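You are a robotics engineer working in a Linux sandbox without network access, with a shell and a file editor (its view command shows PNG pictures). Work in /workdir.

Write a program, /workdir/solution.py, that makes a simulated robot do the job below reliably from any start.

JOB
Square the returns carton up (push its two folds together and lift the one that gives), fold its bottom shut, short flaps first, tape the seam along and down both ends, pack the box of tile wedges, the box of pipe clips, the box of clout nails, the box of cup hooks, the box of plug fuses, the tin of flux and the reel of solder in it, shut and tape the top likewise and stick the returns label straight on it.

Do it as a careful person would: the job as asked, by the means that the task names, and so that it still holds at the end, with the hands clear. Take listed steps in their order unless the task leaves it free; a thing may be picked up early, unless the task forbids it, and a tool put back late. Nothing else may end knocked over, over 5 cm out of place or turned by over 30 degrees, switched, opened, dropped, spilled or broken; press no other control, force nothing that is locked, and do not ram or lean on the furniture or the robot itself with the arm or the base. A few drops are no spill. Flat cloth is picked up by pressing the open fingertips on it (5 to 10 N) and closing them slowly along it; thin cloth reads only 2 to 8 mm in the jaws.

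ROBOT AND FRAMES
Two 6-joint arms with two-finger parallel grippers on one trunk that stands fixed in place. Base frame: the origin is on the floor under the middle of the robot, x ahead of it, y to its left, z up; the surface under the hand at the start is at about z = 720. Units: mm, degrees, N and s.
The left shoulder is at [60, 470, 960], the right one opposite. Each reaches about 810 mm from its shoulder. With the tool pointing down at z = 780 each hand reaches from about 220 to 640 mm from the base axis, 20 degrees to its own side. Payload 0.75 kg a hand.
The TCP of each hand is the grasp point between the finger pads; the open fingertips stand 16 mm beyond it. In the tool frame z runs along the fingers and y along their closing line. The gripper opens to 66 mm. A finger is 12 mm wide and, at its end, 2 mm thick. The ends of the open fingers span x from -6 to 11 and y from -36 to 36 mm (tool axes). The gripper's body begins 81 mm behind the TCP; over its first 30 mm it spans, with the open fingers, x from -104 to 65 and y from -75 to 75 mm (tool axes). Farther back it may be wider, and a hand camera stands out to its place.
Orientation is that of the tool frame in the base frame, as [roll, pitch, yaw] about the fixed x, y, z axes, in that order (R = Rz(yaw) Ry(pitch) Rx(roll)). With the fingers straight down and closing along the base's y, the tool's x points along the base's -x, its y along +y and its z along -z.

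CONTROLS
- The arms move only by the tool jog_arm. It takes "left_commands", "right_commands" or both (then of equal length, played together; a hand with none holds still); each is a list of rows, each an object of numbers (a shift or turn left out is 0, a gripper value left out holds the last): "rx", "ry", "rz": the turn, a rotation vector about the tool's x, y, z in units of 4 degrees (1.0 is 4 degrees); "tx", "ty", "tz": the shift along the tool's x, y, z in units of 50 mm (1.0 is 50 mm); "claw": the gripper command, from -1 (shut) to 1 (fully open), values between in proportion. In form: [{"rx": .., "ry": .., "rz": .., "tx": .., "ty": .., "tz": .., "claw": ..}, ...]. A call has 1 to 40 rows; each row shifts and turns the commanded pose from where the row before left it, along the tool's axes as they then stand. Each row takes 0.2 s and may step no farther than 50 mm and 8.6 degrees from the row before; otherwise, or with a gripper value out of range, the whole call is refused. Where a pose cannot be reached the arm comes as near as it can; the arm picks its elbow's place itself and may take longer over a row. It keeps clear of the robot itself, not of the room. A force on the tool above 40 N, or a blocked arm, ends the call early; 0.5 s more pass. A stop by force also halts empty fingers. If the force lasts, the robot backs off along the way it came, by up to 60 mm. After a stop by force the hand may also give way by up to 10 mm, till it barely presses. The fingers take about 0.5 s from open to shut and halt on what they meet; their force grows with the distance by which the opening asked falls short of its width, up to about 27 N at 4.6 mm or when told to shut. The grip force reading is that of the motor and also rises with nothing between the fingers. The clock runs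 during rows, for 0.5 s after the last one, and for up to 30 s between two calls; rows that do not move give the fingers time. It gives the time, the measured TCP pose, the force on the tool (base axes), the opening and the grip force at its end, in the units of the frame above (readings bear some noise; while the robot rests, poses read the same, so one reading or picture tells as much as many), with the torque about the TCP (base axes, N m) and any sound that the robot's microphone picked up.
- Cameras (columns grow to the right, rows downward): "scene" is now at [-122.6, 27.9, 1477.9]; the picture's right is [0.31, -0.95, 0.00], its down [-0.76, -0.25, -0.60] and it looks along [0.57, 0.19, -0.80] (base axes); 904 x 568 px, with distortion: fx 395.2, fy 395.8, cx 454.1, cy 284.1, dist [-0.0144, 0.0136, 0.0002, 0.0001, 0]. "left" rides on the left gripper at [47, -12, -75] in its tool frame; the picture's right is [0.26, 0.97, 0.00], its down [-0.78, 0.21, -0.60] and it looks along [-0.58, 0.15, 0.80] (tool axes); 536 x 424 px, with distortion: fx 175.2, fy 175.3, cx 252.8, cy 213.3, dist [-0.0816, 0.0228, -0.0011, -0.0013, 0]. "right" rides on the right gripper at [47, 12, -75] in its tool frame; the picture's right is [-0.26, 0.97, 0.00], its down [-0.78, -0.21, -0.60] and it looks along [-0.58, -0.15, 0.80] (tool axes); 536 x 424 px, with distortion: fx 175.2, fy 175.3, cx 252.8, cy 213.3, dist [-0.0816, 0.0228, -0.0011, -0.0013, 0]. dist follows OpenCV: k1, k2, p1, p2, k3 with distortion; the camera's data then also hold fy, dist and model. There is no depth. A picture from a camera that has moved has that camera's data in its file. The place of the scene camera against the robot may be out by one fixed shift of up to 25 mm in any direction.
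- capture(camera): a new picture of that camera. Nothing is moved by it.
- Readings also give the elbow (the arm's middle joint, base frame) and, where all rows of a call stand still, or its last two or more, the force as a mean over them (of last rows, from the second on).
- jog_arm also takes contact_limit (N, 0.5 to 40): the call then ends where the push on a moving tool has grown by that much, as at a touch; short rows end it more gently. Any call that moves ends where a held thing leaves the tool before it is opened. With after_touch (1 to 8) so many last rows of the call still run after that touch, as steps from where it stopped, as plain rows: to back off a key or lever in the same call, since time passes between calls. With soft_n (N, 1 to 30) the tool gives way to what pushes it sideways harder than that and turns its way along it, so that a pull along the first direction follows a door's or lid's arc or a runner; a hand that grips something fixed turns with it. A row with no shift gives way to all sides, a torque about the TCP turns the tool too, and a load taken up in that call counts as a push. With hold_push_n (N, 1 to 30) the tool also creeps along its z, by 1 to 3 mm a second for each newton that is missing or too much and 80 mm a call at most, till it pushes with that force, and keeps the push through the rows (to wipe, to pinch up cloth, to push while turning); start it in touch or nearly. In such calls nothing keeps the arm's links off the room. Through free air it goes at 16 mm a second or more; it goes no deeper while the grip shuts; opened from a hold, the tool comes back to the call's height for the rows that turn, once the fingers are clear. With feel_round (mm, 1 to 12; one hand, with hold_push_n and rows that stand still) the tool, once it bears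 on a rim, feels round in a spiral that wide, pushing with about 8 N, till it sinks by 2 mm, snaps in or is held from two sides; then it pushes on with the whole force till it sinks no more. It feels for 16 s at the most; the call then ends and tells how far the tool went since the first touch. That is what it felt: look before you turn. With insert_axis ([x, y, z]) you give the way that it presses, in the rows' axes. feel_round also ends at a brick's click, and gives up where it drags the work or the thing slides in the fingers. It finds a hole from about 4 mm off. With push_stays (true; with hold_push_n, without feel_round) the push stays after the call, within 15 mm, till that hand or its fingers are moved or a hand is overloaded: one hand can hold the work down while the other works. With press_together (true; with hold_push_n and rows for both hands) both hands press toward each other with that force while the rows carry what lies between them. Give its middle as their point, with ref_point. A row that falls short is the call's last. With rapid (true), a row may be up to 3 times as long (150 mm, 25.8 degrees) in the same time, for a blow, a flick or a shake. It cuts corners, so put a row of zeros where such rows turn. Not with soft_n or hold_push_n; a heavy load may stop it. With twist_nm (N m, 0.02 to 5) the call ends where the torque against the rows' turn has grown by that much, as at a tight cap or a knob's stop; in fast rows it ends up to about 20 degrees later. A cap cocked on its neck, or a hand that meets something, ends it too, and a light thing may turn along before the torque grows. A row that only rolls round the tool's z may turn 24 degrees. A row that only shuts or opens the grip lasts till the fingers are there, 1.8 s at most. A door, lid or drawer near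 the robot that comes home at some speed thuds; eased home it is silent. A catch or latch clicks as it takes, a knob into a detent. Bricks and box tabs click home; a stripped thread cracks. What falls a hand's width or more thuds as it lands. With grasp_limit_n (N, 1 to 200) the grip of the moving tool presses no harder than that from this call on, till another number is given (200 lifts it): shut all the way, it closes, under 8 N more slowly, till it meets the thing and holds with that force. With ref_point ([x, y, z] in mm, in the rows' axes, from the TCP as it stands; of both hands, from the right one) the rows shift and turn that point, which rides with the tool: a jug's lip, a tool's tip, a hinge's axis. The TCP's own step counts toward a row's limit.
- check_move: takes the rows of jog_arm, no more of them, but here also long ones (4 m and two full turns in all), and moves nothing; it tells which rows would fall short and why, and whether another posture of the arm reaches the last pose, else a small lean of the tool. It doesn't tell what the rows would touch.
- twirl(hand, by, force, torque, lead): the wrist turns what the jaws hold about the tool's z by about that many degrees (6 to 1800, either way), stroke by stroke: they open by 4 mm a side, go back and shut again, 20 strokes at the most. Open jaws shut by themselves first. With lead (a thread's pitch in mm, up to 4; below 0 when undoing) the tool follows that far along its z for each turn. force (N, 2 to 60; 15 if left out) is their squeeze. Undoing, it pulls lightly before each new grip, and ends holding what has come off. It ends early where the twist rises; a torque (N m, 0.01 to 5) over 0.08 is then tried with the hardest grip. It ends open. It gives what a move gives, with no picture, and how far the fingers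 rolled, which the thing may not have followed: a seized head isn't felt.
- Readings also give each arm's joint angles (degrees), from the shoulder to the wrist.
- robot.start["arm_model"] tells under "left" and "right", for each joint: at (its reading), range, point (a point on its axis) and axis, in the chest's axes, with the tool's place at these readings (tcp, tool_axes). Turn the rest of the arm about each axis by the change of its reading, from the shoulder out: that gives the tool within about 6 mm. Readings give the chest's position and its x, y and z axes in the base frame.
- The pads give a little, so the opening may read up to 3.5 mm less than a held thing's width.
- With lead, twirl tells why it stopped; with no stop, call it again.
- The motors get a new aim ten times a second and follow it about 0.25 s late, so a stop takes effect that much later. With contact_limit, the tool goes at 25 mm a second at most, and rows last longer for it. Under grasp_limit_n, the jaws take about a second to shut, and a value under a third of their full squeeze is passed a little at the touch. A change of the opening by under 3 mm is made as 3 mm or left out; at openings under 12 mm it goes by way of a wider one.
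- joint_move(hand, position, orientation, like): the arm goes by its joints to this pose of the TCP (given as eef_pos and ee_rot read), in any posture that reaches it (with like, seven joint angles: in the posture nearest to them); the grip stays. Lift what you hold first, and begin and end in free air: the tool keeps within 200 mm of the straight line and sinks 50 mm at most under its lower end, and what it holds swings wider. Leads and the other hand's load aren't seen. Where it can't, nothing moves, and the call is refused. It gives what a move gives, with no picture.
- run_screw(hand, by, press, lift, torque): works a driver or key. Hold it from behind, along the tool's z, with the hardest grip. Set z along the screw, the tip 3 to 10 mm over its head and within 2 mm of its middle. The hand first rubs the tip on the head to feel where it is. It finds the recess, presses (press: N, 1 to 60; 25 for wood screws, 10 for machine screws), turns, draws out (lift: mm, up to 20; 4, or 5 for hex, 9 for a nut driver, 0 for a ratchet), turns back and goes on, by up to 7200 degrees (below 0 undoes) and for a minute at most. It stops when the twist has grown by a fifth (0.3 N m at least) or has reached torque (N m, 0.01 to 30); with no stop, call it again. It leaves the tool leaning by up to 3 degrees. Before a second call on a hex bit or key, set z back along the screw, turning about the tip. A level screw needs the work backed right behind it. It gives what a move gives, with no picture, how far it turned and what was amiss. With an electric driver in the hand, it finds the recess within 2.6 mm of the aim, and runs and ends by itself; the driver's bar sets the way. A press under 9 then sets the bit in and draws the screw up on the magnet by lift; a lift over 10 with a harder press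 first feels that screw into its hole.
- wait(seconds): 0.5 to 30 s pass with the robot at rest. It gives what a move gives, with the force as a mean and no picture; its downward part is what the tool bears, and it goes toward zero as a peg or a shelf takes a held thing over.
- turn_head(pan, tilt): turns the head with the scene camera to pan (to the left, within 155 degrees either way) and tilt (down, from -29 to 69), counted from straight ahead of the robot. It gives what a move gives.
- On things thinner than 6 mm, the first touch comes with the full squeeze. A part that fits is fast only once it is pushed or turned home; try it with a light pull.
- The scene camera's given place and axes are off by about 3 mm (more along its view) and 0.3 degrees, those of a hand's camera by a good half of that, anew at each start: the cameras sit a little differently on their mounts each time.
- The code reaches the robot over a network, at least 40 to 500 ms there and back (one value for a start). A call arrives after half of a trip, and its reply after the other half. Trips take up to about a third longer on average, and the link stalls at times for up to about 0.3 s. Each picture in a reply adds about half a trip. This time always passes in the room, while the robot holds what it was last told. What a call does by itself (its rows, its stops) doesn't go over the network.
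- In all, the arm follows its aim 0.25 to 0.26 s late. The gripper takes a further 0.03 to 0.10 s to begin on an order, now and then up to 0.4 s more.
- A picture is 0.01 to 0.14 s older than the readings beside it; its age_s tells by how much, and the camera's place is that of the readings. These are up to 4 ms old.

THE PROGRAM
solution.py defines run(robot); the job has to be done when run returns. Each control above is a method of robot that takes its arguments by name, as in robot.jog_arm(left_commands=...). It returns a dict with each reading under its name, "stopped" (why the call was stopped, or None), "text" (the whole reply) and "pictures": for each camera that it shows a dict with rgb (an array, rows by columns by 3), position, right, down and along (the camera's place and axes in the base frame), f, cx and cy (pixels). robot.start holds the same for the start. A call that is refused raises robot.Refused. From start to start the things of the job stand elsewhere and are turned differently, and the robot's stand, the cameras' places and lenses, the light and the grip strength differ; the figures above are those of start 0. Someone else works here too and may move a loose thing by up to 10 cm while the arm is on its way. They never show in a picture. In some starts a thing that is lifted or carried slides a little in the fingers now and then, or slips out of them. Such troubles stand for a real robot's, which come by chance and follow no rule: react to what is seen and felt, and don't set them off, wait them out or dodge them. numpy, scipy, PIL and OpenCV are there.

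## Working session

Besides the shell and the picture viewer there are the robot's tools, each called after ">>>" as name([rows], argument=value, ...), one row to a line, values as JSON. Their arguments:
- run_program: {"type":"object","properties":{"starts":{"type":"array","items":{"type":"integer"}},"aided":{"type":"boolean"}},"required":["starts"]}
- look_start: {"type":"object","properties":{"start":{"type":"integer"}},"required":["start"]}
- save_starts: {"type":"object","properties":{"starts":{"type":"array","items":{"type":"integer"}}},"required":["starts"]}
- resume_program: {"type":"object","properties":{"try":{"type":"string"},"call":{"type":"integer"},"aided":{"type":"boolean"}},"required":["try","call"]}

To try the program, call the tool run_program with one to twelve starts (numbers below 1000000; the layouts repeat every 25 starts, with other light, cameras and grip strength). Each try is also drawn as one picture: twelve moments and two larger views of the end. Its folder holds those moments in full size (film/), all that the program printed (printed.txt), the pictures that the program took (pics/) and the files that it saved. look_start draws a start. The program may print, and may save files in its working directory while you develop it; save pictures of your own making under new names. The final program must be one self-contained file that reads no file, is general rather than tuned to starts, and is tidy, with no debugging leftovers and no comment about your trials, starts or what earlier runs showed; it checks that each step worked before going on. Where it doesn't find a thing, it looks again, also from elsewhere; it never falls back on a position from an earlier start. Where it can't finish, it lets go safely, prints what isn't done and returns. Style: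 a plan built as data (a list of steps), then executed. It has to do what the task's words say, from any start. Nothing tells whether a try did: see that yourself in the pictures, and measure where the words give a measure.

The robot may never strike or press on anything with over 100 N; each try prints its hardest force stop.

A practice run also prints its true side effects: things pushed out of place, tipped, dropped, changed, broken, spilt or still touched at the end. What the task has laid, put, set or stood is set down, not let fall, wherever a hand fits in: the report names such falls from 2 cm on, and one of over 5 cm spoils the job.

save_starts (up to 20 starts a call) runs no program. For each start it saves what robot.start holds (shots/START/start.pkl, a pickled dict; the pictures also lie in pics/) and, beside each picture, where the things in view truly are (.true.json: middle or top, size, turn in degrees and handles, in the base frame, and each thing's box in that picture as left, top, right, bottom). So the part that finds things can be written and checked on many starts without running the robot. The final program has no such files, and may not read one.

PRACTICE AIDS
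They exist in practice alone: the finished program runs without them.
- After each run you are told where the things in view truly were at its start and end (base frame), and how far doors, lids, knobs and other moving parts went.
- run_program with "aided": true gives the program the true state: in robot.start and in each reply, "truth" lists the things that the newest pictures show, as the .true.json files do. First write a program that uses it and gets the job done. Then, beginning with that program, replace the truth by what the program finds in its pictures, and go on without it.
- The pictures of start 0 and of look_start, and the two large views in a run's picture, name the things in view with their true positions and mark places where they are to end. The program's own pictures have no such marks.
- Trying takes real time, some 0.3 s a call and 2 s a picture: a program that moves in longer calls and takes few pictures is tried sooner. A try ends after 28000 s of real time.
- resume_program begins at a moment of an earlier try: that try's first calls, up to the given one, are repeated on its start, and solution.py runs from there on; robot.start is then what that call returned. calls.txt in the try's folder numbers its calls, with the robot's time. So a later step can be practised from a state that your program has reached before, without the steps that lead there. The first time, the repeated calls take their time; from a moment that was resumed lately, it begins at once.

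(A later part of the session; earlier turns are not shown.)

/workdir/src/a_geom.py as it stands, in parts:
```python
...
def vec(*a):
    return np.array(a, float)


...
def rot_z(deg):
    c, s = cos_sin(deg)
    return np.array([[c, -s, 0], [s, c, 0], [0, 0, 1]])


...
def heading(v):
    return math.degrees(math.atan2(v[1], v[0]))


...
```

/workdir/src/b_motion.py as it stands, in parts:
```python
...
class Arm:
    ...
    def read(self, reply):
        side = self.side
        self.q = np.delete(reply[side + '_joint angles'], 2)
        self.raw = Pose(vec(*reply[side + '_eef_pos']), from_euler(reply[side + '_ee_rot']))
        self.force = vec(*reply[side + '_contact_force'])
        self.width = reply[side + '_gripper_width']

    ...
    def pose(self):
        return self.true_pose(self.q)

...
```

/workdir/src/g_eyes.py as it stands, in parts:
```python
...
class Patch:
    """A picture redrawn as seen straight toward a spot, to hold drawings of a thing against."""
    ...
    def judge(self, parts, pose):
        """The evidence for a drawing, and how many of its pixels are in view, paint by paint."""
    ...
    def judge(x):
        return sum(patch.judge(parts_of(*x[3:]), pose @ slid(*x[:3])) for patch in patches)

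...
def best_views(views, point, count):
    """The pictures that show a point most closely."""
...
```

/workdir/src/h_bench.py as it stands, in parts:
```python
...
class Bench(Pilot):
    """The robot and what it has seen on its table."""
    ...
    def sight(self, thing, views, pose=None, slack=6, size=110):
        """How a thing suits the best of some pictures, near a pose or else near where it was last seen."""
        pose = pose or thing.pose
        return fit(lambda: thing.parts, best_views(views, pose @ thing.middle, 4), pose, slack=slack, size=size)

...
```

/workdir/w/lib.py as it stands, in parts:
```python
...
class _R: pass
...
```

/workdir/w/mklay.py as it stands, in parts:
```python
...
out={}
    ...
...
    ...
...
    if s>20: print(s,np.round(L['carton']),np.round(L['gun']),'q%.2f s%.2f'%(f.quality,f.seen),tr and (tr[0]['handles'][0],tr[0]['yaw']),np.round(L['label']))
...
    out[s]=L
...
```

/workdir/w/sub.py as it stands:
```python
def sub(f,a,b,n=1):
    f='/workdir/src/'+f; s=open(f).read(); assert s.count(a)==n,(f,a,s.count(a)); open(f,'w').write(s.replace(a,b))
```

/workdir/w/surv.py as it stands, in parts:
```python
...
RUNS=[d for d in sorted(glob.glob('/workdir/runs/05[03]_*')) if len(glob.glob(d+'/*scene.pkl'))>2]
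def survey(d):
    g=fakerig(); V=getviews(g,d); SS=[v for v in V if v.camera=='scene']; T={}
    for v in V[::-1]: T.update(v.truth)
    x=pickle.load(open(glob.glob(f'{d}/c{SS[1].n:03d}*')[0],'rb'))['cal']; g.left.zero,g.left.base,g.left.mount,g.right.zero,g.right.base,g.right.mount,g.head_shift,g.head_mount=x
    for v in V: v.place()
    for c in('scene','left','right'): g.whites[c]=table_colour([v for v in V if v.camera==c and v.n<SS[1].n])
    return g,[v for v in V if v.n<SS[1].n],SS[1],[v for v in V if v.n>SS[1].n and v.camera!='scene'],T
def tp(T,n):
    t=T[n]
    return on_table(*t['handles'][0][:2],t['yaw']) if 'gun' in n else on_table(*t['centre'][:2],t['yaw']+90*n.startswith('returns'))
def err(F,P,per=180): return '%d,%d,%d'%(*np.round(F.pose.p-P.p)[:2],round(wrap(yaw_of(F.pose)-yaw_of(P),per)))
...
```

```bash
    Step('tape the bottom', tape, check_tape, 4),
    Step('turn the carton over', turn_over, partial(check_site, number=1)),
    *(Step(f'pack the {row[0]}', partial(pack, number=i), partial(check_packed, number=i), 5) for i, row in enumerate(WARES)),
    Step('slide the carton clear of the robot', slide_on, partial(check_site, number=2)),
    Step('fold the top shut', fold_top, check_flaps),
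    Step('tape the top', tape, check_tape, 4),
    Step('stick the label on', stick_label, check_label),
    Step('press the label down', press_label, check_label_straight, 2),
    Step('leave the tape gun in its place', settle_gun, check_gun),
]


def back_out(bench, side):
    """Takes a hand out of touch: the gun straight up, anything else back the way it came."""
    arm = bench.arms[side]
    if arm.held and arm.width < arm.held.width - 8:
        arm.load, arm.held = NO_LOAD, None
    if not arm.held and arm.load is not LABEL_LOAD and arm.opening == SHUT and arm.width > 1.5:
        bench.grip(**{side: min(arm.width + 16, OPEN)})
    trail = arm.trail[:1 + np.argmin([np.abs(q - arm.aim).sum() for q in arm.trail or [arm.aim]])]
    if arm.load is GUN_LOAD:
        bench.move(10, right=arm.goal.shifted(max(0, 1000 - arm.goal.p[2], 40) * Z))
    elif trail:
        bench.follow(14, **{side: [Knot(q) for q in trail[::-1]]})


def recover(bench):
    """Gets both hands free and empty after something has gone wrong."""
    for _ in range(3):
        with suppress(Trouble, bench.robot.Refused):
            for side in SIDES[::-1]:
                back_out(bench, side)
            for side in SIDES[::-1]:
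                if bench.arms[side].held:
                    bench.rest(other(side))
                    put_back(bench, side)
            return bench.rest()


def carry_out(bench, step):
    """Does a step and checks it, again if need be. Tells whether it worked."""
    for _ in range(step.tries):
        try:
            step.act(bench)
            step.check(bench)
            return True
        except (Trouble, bench.robot.Refused) as trouble:
            print(f'{step.words}: {trouble}')
            recover(bench)
    return False


def run(robot):
    bench = Bench(robot)
    for number, step in enumerate(PLAN):
        if not carry_out(bench, step):
            print('Not done:', '; '.join(later.words for later in PLAN[number:]))
            return
    print('The job is done.')
P
python3 - <<'P'
exec(open('/workdir/w/sub.py').read())
sub('a_geom.py','from collections import namedtuple\n','from collections import namedtuple\nfrom contextlib import suppress\nfrom functools import partial\n')
sub('d_space.py','''    def balls(self, side, q=None, opening=None):
        arm = self.arms[side]
        q = arm.aim if q is None else q
        return arm_balls(side, arm.true_pose(q), q, arm.opening if opening is None else opening, arm.load)

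    def swept(self, side, knots=(Knot(None),)):
        """The room that an arm takes as it stands, or at all of some knots."""
        return Balls(*map(np.concatenate, zip(*(coarse(self.balls(side, *knot[:2])) for knot in knots))))
''','''    def balls(self, side, q=None, opening=None, load=None):
        arm = self.arms[side]
        q = arm.aim if q is None else q
        return arm_balls(side, arm.true_pose(q), q, arm.opening if opening is None else opening, load or arm.load)

    def swept(self, side, knots=(Knot(None),), load=None):
        """The room that an arm takes as it stands, or at all of some knots."""
        return joined(*(coarse(self.balls(side, knot.q, knot.opening, load)) for knot in knots))
''')
sub('i_wares.py','''def joined(*rooms):
    return Balls(*map(np.concatenate, zip(*rooms)))


''','')
sub('d_space.py','''def coarse(balls):''','''def joined(*rooms):
    return Balls(*map(np.concatenate, zip(*rooms)))


def coarse(balls):''')
sub('d_space.py','''class Pilot(Rig):''','''def picked(stations, picks):
    return [s._replace(poses=Pose(s.poses.p[picks], s.poses.R[picks]), cost=0.0) for s in stations]


class Pilot(Rig):''')
sub('i_wares.py','''        pick = [lean * self.rates.shape[1] + self.rates[lean].argmin()]
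        return [s._replace(poses=Pose(s.poses.p[pick], s.poses.R[pick]), cost=0.0) for s in self.stations]
''','''        return picked(self.stations, [lean * self.rates.shape[1] + self.rates[lean].argmin()])
''')
P
cat > w/off.py <<'P'
# offline run of the whole plan on a kinematic robot with perfect (noisy) sight: off.py STARTS [noise] [last step]
import sys,time,traceback,builtins
exec(open('/workdir/w/lay.py').read().split("if __name__")[0])
S7=pickle.load(open('/workdir/shots/7/start.pkl','rb'))
LAY=pickle.load(open('/workdir/w/layouts.pk','rb'))
class Fake:
    class Refused(Exception): pass
    start=S7
class Off(Bench):
    def call(s,control,**k): s.calls+=1; s.heard+='rip snap'; return {'stopped':None}
    def play(s,knots,tries=3):
        s.calls+=1; s.rows+=len(next(iter(knots.values()))); s.heard+='rip'
        for side,run in knots.items():
            a=s.arms[side]; a.trail+=[k.q for k in run]; a.q=a.aim=a.order=run[-1].q; a.push=run[-1].push
            for k in run:
                if k.opening is not None: a.opening=k.opening
    def pin(s,side): s.arms[side].exact=True
    def grip(s,**k):
        for side,o in k.items():
            a=s.arms[side]; a.opening=a.width=o; tip=a.goal@(TIP*Z)
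            if o==0:
                for w in s.loose():
                    if norm(w.pose.p-tip)<30: a.width=w.size[1]-2
                if s.gun.pose and norm(s.gun.pose@(60,0,7)-tip)<10: a.width=22
    def capture(s,c): s.pics+=1
    def review(s,*t): s.look(); s.follow_carton(None)
    def follow_carton(s,v,shaped=False):
        c=s.carton
        if getattr(c,'seen',None) is not c.pose:
            if hasattr(c,'seen') or not isinstance(c,Tube): c.pose=c.pose@slid(*(s.rng.uniform(-1,1,3)*s.noise*(1,1,.35)))
            c.seen=c.pose
    def check_from_hand(s,t,side): s.pics+=1
    def find(s,t,v): return False
    def find_again(s,t,v): pass
    def plan(s,side,st,**k):
        p=Bench.plan(s,side,st,**k); s.last=p; return p
    def reach_for(s,*ps):
        s.worst=max(s.worst,*(p.cost for p in ps)); Bench.reach_for(s,*ps)
def survey_(b):
    L=LAY[b.start]; b.carton=Tube(on_table(*L['carton']),2); b.gun.pose=on_table(*L['gun']); b.label.pose=on_table(*L['label'])
    for w in b.wares: w.pose=on_table(*L[w.name])
    take_stock(b)
def tape_cover(*a): return 1
def stuck_label(b): b.look(); return Fit(b.carton.pose@Pose(vec(0,40,105),np.eye(3)),(),1,1)
_convey,_drag=convey,drag
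def convey(b,w,g,r):
    b.ev+=f"{'p' if r<len(g.give) else 'T'}{b.wares.index(w)}{g.side[0]}{g.cost:.1f} "; _convey(b,w,g,r)
def drag(b,w,room):
    p=w.pose; r=_drag(b,w,room)
    if w.pose is not p: b.ev+=f'D{b.wares.index(w)} '
    return r
def one(start,noise=0,last=99,verbose=False):
    b=Off(Fake); b.start=start; b.calls=b.rows=b.pics=0; b.noise=noise; b.rng=np.random.default_rng(start+100*int(noise)); b.ev=''; t=time.process_time(); b.hist=[]
    for i,st in enumerate(PLAN[:last+1]):
        b.worst=0; p0=b.carton and b.carton.pose
        try:
            (survey_ if i==0 else st.act)(b)
            if st.act is square: b.look(); b.follow_carton(None)
            elif i: st.check(b)
        except Trouble as e:
            b.ev+=f'FAIL[{i} {st.words}: {e}]'
            if verbose: traceback.print_exc()
            break
        if st.act is lay_out and b.carton.pose is not p0: b.ev+='K(%d,%d,%d) '%(*(b.carton.pose.p-p0.p)[:2],yaw_of(b.carton.pose)-yaw_of(p0))
        if b.worst>2.5 and 'pack' not in st.words: b.ev+=f'!{i}:{b.worst:.1f} '
        b.hist.append([w.pose for w in b.wares])
    print(start,b.ev,f'| {b.rows*.2+b.calls*.6:.0f}s {b.pics}pics cpu{time.process_time()-t:.0f}',flush=True); return b
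if __name__=='__main__':
    starts=eval(sys.argv[1]); starts=[starts] if isinstance(starts,int) else list(starts); a=[float(sys.argv[2]) if len(sys.argv)>2 else 0,int(sys.argv[3]) if len(sys.argv)>3 else 99]
    if len(starts)==1: one(starts[0],*a,True)
    else:
        import multiprocessing as mp
        def job(s):
            try: one(s,*a)
            except Exception: print(s,traceback.format_exc()[-600:])
        with mp.Pool(2) as P: P.map(job,starts,1)
P
cat > w/mklay.py <<'P'
exec(open('/workdir/w/lay.py').read().split("if __name__")[0])
out={}
for s in range(25):
    T=truth(s); S=pickle.load(open(f'/workdir/shots/{s}/start.pkl','rb')); r=_R(); r.start=S; b=Bench(r); V=[View(b,c,S['pictures'][c]) for c in('scene','right')]
    for v in V: b.whites[v.camera]=table_colour([v])
    t=T['returns carton front bottom flap']; yaw=heading(t['axis'])-90; p=vec(*t['pivot'])+rot_z(yaw)@(51,0,0); L={'carton':(p[0],p[1],yaw)}
    for w in b.wares: L[w.name]=(*T[w.name]['centre'][:2],T[w.name]['yaw'])
    t=T['returns label']; L['label']=(*t['centre'][:2],t['yaw']+90)
    f=max((b.sight(b.gun,V[:1],P,size=80) for P in search(GUN_PARTS,V[:1],*b.gun.area,b.gun.yaws,5)),key=lambda f:f.quality+f.seen)
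    k=b.sight(b.label,V[:1],on_table(*L['label'])); d=(on_table(*L['label']).p-k.pose.p)*(k.seen>.5)
    L['gun']=(*(f.pose.p+d)[:2],yaw_of(f.pose))
    g=glob.glob(f'/workdir/runs/05[03]_start{s}/c*scene.pkl')
    tr=[t for x in sorted(g) for t in pickle.load(open(x,'rb'))['truth'] if 'gun' in t['name']]
    print(s,np.round(L['carton']),np.round(L['gun']),'q%.2f s%.2f'%(f.quality,f.seen),tr and (tr[0]['handles'][0],tr[0]['yaw']),np.round(L['label']))
    if tr: L['gun']=(*tr[0]['handles'][0][:2],tr[0]['yaw'])
    out[s]=L
pickle.dump(out,open('/workdir/w/layouts.pk','wb'))
P
python3 w/mklay.py
```

```text
0 [318. -11.  12.] [ 366. -466.   17.] q0.00 s0.86 ([367.0, -447.0, 749.0], 18.0) [ 708. -230.   -9.]
1 [ 350. -132.    1.] [ 355. -564.   25.] q-0.50 s1.00 [] [ 676. -369.  -27.]
2 [398.   6. -23.] [ 328. -357.  -39.] q-0.42 s0.92 [] [ 713. -268.   29.]
3 [ 363. -120.   22.] [ 377. -528.   18.] q-0.52 s1.00 ([381.0, -527.0, 749.0], 18.0) [ 716. -377.   -3.]
4 [417.  23.   3.] [ 355. -433.   29.] q-0.63 s0.99 [] [ 677. -321.   35.]
5 [401. -37.  -7.] [ 385. -514.    9.] q-0.48 s1.00 [] [ 695. -368.   -8.]
6 [346. -14.  13.] [ 327. -462.   11.] q-0.40 s1.00 [] [ 640. -264.    7.]
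7 [390. -75.   0.] [ 326. -553.    6.] q-0.58 s1.00 [] [ 615. -395.    0.]
8 [373. -98.  -1.] [ 293. -517.   -9.] q-0.55 s1.00 [] [ 670. -415.    8.]
9 [361.  -6.  -8.] [ 366. -447.   -1.] q0.00 s0.65 [] [ 714. -248.   10.]
10 [339.  -8.   3.] [ 345. -523.   15.] q-0.47 s1.00 [] [ 668. -308.   -3.]
11 [390.  25.   0.] [ 326. -452.    7.] q-0.66 s0.99 [] [ 615. -295.    0.]
12 [422.  46.  -3.] [ 358. -340.   -6.] q-0.56 s1.00 ([351.0, -348.0, 749.0], -7.0) [ 693. -279.   35.]
13 [420. -93. -15.] [ 393. -552.   -3.] q-0.40 s1.00 [] [ 621. -388.   -1.]
14 [331. -51.   3.] [ 294. -479.    8.] q-0.46 s1.00 [] [ 632. -312.  -16.]
15 [420. -93.   7.] [ 393. -577.    3.] q-0.56 s1.00 [] [ 666. -359.   15.]
16 [484. -13. -13.] [ 522. -458.  -11.] q0.00 s0.09 ([510.0, -443.0, 749.0], -5.0) [ 688. -267.   -9.]
17 [394.   5.   5.] [ 473. -515.    4.] q0.00 s0.12 [] [ 654. -297.    5.]
18 [477.  30. -10.] [ 388. -398.    7.] q0.00 s0.15 ([382.0, -398.0, 749.0], 5.0) [ 665. -245.    0.]
19 [273. -41.  17.] [ 244. -429.   16.] q-0.48 s0.91 ([250.0, -430.0, 749.0], 15.0) [ 583. -363.    3.]
20 [330.  11.   2.] [ 466. -471.   11.] q0.00 s0.11 [] [ 712. -249.    3.]Traceback (most recent call last):
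  File "/workdir/w/mklay.py", line 6, in <module>
    t=T['returns carton front bottom flap']; yaw=heading(t['axis'])-90; p=vec(*t['pivot'])+rot_z(yaw)@(51,0,0); L={'carton':(p[0],p[1],yaw)}
      ~^^^^^^^^^^^^^^^^^^^^^^^^^^^^^^^^^^^^
KeyError: 'returns carton front bottom flap'
```

```bash
cd /workdir
python3 - <<'P'
s=open('/workdir/w/mklay.py').read()
s=s.replace("t=T['returns carton front bottom flap']; yaw=heading(t['axis'])-90; p=vec(*t['pivot'])+rot_z(yaw)@(51,0,0); L={'carton':(p[0],p[1],yaw)}",
"""t=T.get('returns carton front bottom flap')
    if t: yaw=heading(t['axis'])-90; p=vec(*t['pivot'])+rot_z(yaw)@(51,0,0)
    else: p,yaw=T['returns carton']['centre'],T['returns carton']['yaw']+90
    L={'carton':(p[0],p[1],yaw)}""").replace("    out[s]=L","    elif f.seen<.3: L['gun']=(L['carton'][0]-25,-460,5)\n    out[s]=L").replace("    print(s,","    if s>20: print(s,")
open('/workdir/w/mklay.py','w').write(s)
P
python3 w/mklay.py
cat > w/t6.py <<'P'
exec(open('/workdir/w/surv.py').read())
for d in RUNS:
    g,C,S,H,T=survey(d); r=_R(); r.start=g.robot.start; b=Bench(r); out=[]
    for th in(b.gun,b.label):
        P=tp(T,'red tape gun' if th is b.gun else 'returns label')
        for vs in([S],[S]+[v for v in C if v.camera=='right'],best_views([v for v in H if v.camera=='right'],P@th.middle,1)):
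            f=b.sight(th,vs,P); pts=f.pose@np.concatenate([p.points for p in th.parts]); c=(pts.min(0)+pts.max(0))/2
            e,s,t=sum(Patch(v,c,200,150).judge(th.parts,f.pose) for v in best_views(vs,c,4)); out.append(f"{err(f,P)} q{f.quality:.2f} {np.round(e/(s+1),1).tolist()}")
    print(d[-7:],*out,sep=' | ')
    print('      wares scene',*['%.2f/%.1f'%(f.quality,f.seen) for w in b.wares for f in[b.sight(w,[S],tp(T,w.name))]],' hover',*['%.2f'%f.quality for w in b.wares for P in[tp(T,w.name)] for f in[b.sight(w,best_views([v for v in H if v.camera=='left'],P.p,1),P,size=150)]],'carton %.2f'%fit(tube_parts,[S],tp(T,'returns carton'),(2,),size=260).quality)
P
python3 w/t6.py
```

```text
21 [307.  -8.   9.] [ 380. -352.  -12.] q0.00 s0.90 ([373.0, -347.0, 749.0], -12.0) [ 711. -259.   13.]
22 [390.  25.   0.] [ 330. -448.    4.] q0.00 s0.72 [] [ 615. -295.    0.]
23 [398. -18.  -5.] [ 340. -394.    2.] q-0.47 s1.00 ([334.0, -396.0, 749.0], 2.0) [ 638. -261.    1.]
24 [371. -33. -13.] [ 256. -525.    3.] q-0.47 s0.95 [] [ 548. -317.   32.]
_start0 | -4,-1,0 q-0.44 [0.8, -0.5, 0.2] | -4,-2,1 q-0.45 [0.8, -0.5, 0.4] | -2,0,0 q-0.57 [0.8, -0.7, 0.6] | -2,-2,-1 q0.22 [0.2, 0.8] | -2,-4,0 q0.09 [0.1, 0.8] | -4,-3,0 q-0.03 [-0.0, 0.7]
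      wares scene 0.66/1.0 0.50/1.0 0.59/1.0 0.49/1.0 0.65/1.0 0.84/1.0 0.30/1.0  hover 0.63 0.00 0.54 0.00 0.64 0.65 0.55 carton 0.95
start12 | -4,2,1 q-0.52 [0.7, -0.6, -0.0] | -2,3,1 q-0.47 [0.7, -0.5, 0.4] | 3,1,1 q-0.56 [0.8, -0.8, 0.6] | -5,1,5 q0.30 [0.3, 0.6] | -3,3,2 q0.20 [0.2, 0.7] | -2,1,0 q0.06 [0.1, 0.9]
      wares scene -0.18/1.0 0.44/1.0 0.57/1.0 0.55/1.0 0.52/1.0 0.81/1.0 0.23/1.0  hover 0.57 0.57 0.00 0.00 0.60 0.81 0.46 carton 0.93
start16 | 12,-3,1 q-0.51 [0.5, -0.6, -0.0] | 9,-1,1 q-0.57 [0.6, -0.7, 0.2] | 15,-1,2 q-0.57 [0.8, -0.8, 0.4] | 10,-1,0 q0.42 [0.4, 0.8] | 10,0,1 q0.22 [0.2, 0.5] | 12,0,1 q0.13 [0.1, 0.9]
      wares scene 0.56/1.0 0.48/1.0 0.50/1.0 0.52/1.0 0.64/1.0 0.81/1.0 0.27/1.0  hover 0.65 0.00 0.00 0.00 0.68 0.60 0.43 carton 0.94
start18 | 5,2,1 q-0.57 [0.8, -0.7, 0.1] | 4,4,0 q-0.44 [0.7, -0.6, 0.4] | 8,3,2 q-0.66 [0.8, -0.9, 0.6] | 6,4,1 q0.52 [0.5, 0.8] | 4,5,1 q0.37 [0.4, 0.7] | 7,5,0 q0.14 [0.2, 0.8]
      wares scene 0.53/1.0 0.00/1.0 0.45/1.0 0.00/1.0 0.52/1.0 0.73/1.0 0.15/1.0  hover 0.53 0.00 0.39 0.17 0.65 0.69 0.36 carton 0.95
start19 | 4,-1,0 q-0.36 [0.7, -0.4, 0.2] | 3,-1,0 q-0.25 [0.7, -0.4, 0.5] | 8,2,0 q-0.59 [0.8, -0.9, 0.6] | 8,-3,0 q0.19 [0.2, 0.8] | 7,-1,-1 q0.19 [0.2, 0.7] | 5,-2,1 q0.11 [0.1, 0.9]
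      wares scene 0.67/1.0 0.53/0.5 0.57/1.0 0.54/1.0 0.62/1.0 0.76/1.0 0.39/1.0  hover 0.62 0.00 0.39 0.20 0.00 0.64 0.49 carton 0.90
start21 | -4,-6,0 q-0.43 [0.8, -0.5, 0.1] | -4,-5,0 q-0.44 [0.8, -0.5, 0.4] | 2,-5,0 q-0.47 [0.8, -0.7, 0.5] | -1,-11,-1 q0.38 [0.4, 0.7] | -2,-9,0 q0.16 [0.2, 0.7] | -1,-8,0 q-0.17 [-0.2, 0.9]
      wares scene 0.60/1.0 0.47/1.0 0.49/1.0 0.46/1.0 0.59/1.0 0.85/1.0 0.23/1.0  hover 0.54 0.00 0.00 0.08 0.67 0.73 0.45 carton 0.95
start23 | -3,0,0 q-0.55 [0.7, -0.6, 0.2] | -4,-2,1 q-0.49 [0.8, -0.5, 0.5] | 1,0,1 q-0.61 [0.8, -0.8, 0.6] | 0,-5,0 q0.29 [0.3, 0.8] | -1,-5,0 q0.15 [0.1, 0.7] | 1,-4,-1 q-0.01 [0.0, 1.0]
      wares scene 0.52/1.0 0.39/1.0 0.00/1.0 0.50/1.0 0.59/1.0 0.85/1.0 0.42/1.0  hover 0.60 0.14 -0.74 0.65 0.69 0.57 0.30 carton 0.94
_start3 | -1,-1,0 q-0.47 [0.7, -0.5, 0.6] | -2,0,1 q-0.48 [0.7, -0.5, 0.7] | 1,1,1 q-0.58 [0.8, -0.8, 0.6] | 0,-2,1 q-0.13 [-0.1, 0.7] | 1,-2,0 q-0.24 [-0.2, 0.8] | 2,-1,0 q-0.49 [-0.5, 1.0]
      wares scene 0.61/1.0 0.46/1.0 0.56/1.0 0.56/1.0 0.67/1.0 0.84/1.0 0.30/1.0  hover 0.60 0.00 0.00 0.00 0.75 0.71 0.45 carton 0.95
start30 | 5,2,0 q-0.43 [0.7, -0.5, 0.6] | 3,3,0 q-0.43 [0.7, -0.5, 0.7] | 5,4,1 q-0.53 [0.7, -0.7, 0.6] | 5,2,0 q0.11 [0.1, 0.7] | 4,3,0 q-0.08 [-0.1, 0.8] | 3,3,0 q-0.24 [-0.2, 0.8]
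      wares scene 0.53/1.0 0.51/1.0 0.25/1.0 0.51/1.0 0.55/1.0 0.84/1.0 0.18/1.0  hover 0.00 0.00 0.00 0.42 0.53 0.74 0.40 carton 0.93
```

```bash
cd /workdir; timeout 550 python3 w/off.py 7 2>&1 | tail -20
```

```text
Traceback (most recent call last):
  File "/workdir/w/off.py", line 70, in <module>
    if len(starts)==1: one(starts[0],*a,True)
                       ~~~^^^^^^^^^^^^^^^^^^^
  File "/workdir/w/off.py", line 59, in one
    elif i: st.check(b)
            ~~~~~~~~^^^
  File "<string>", line 132, in review
  File "<string>", line 110, in sight
  File "<string>", line 167, in best_views
  File "<string>", line 164, in detail
AttributeError: 'NoneType' object has no attribute 'pose'
```

```bash
cd /workdir; ls; wc -l src/*.py
```

```text
old
pics
runs
shots
solution.py
src
start0
w
   207 src/a_geom.py
   235 src/b_motion.py
   175 src/c_sight.py
   261 src/d_space.py
    54 src/dev.py
    58 src/e_carton.py
    76 src/f_looks.py
   167 src/g_eyes.py
   241 src/h_bench.py
   287 src/i_wares.py
   200 src/j_tube.py
   154 src/k_flaps.py
   160 src/l_tape.py
    86 src/m_label.py
    71 src/z_plan.py
  2432 total
```

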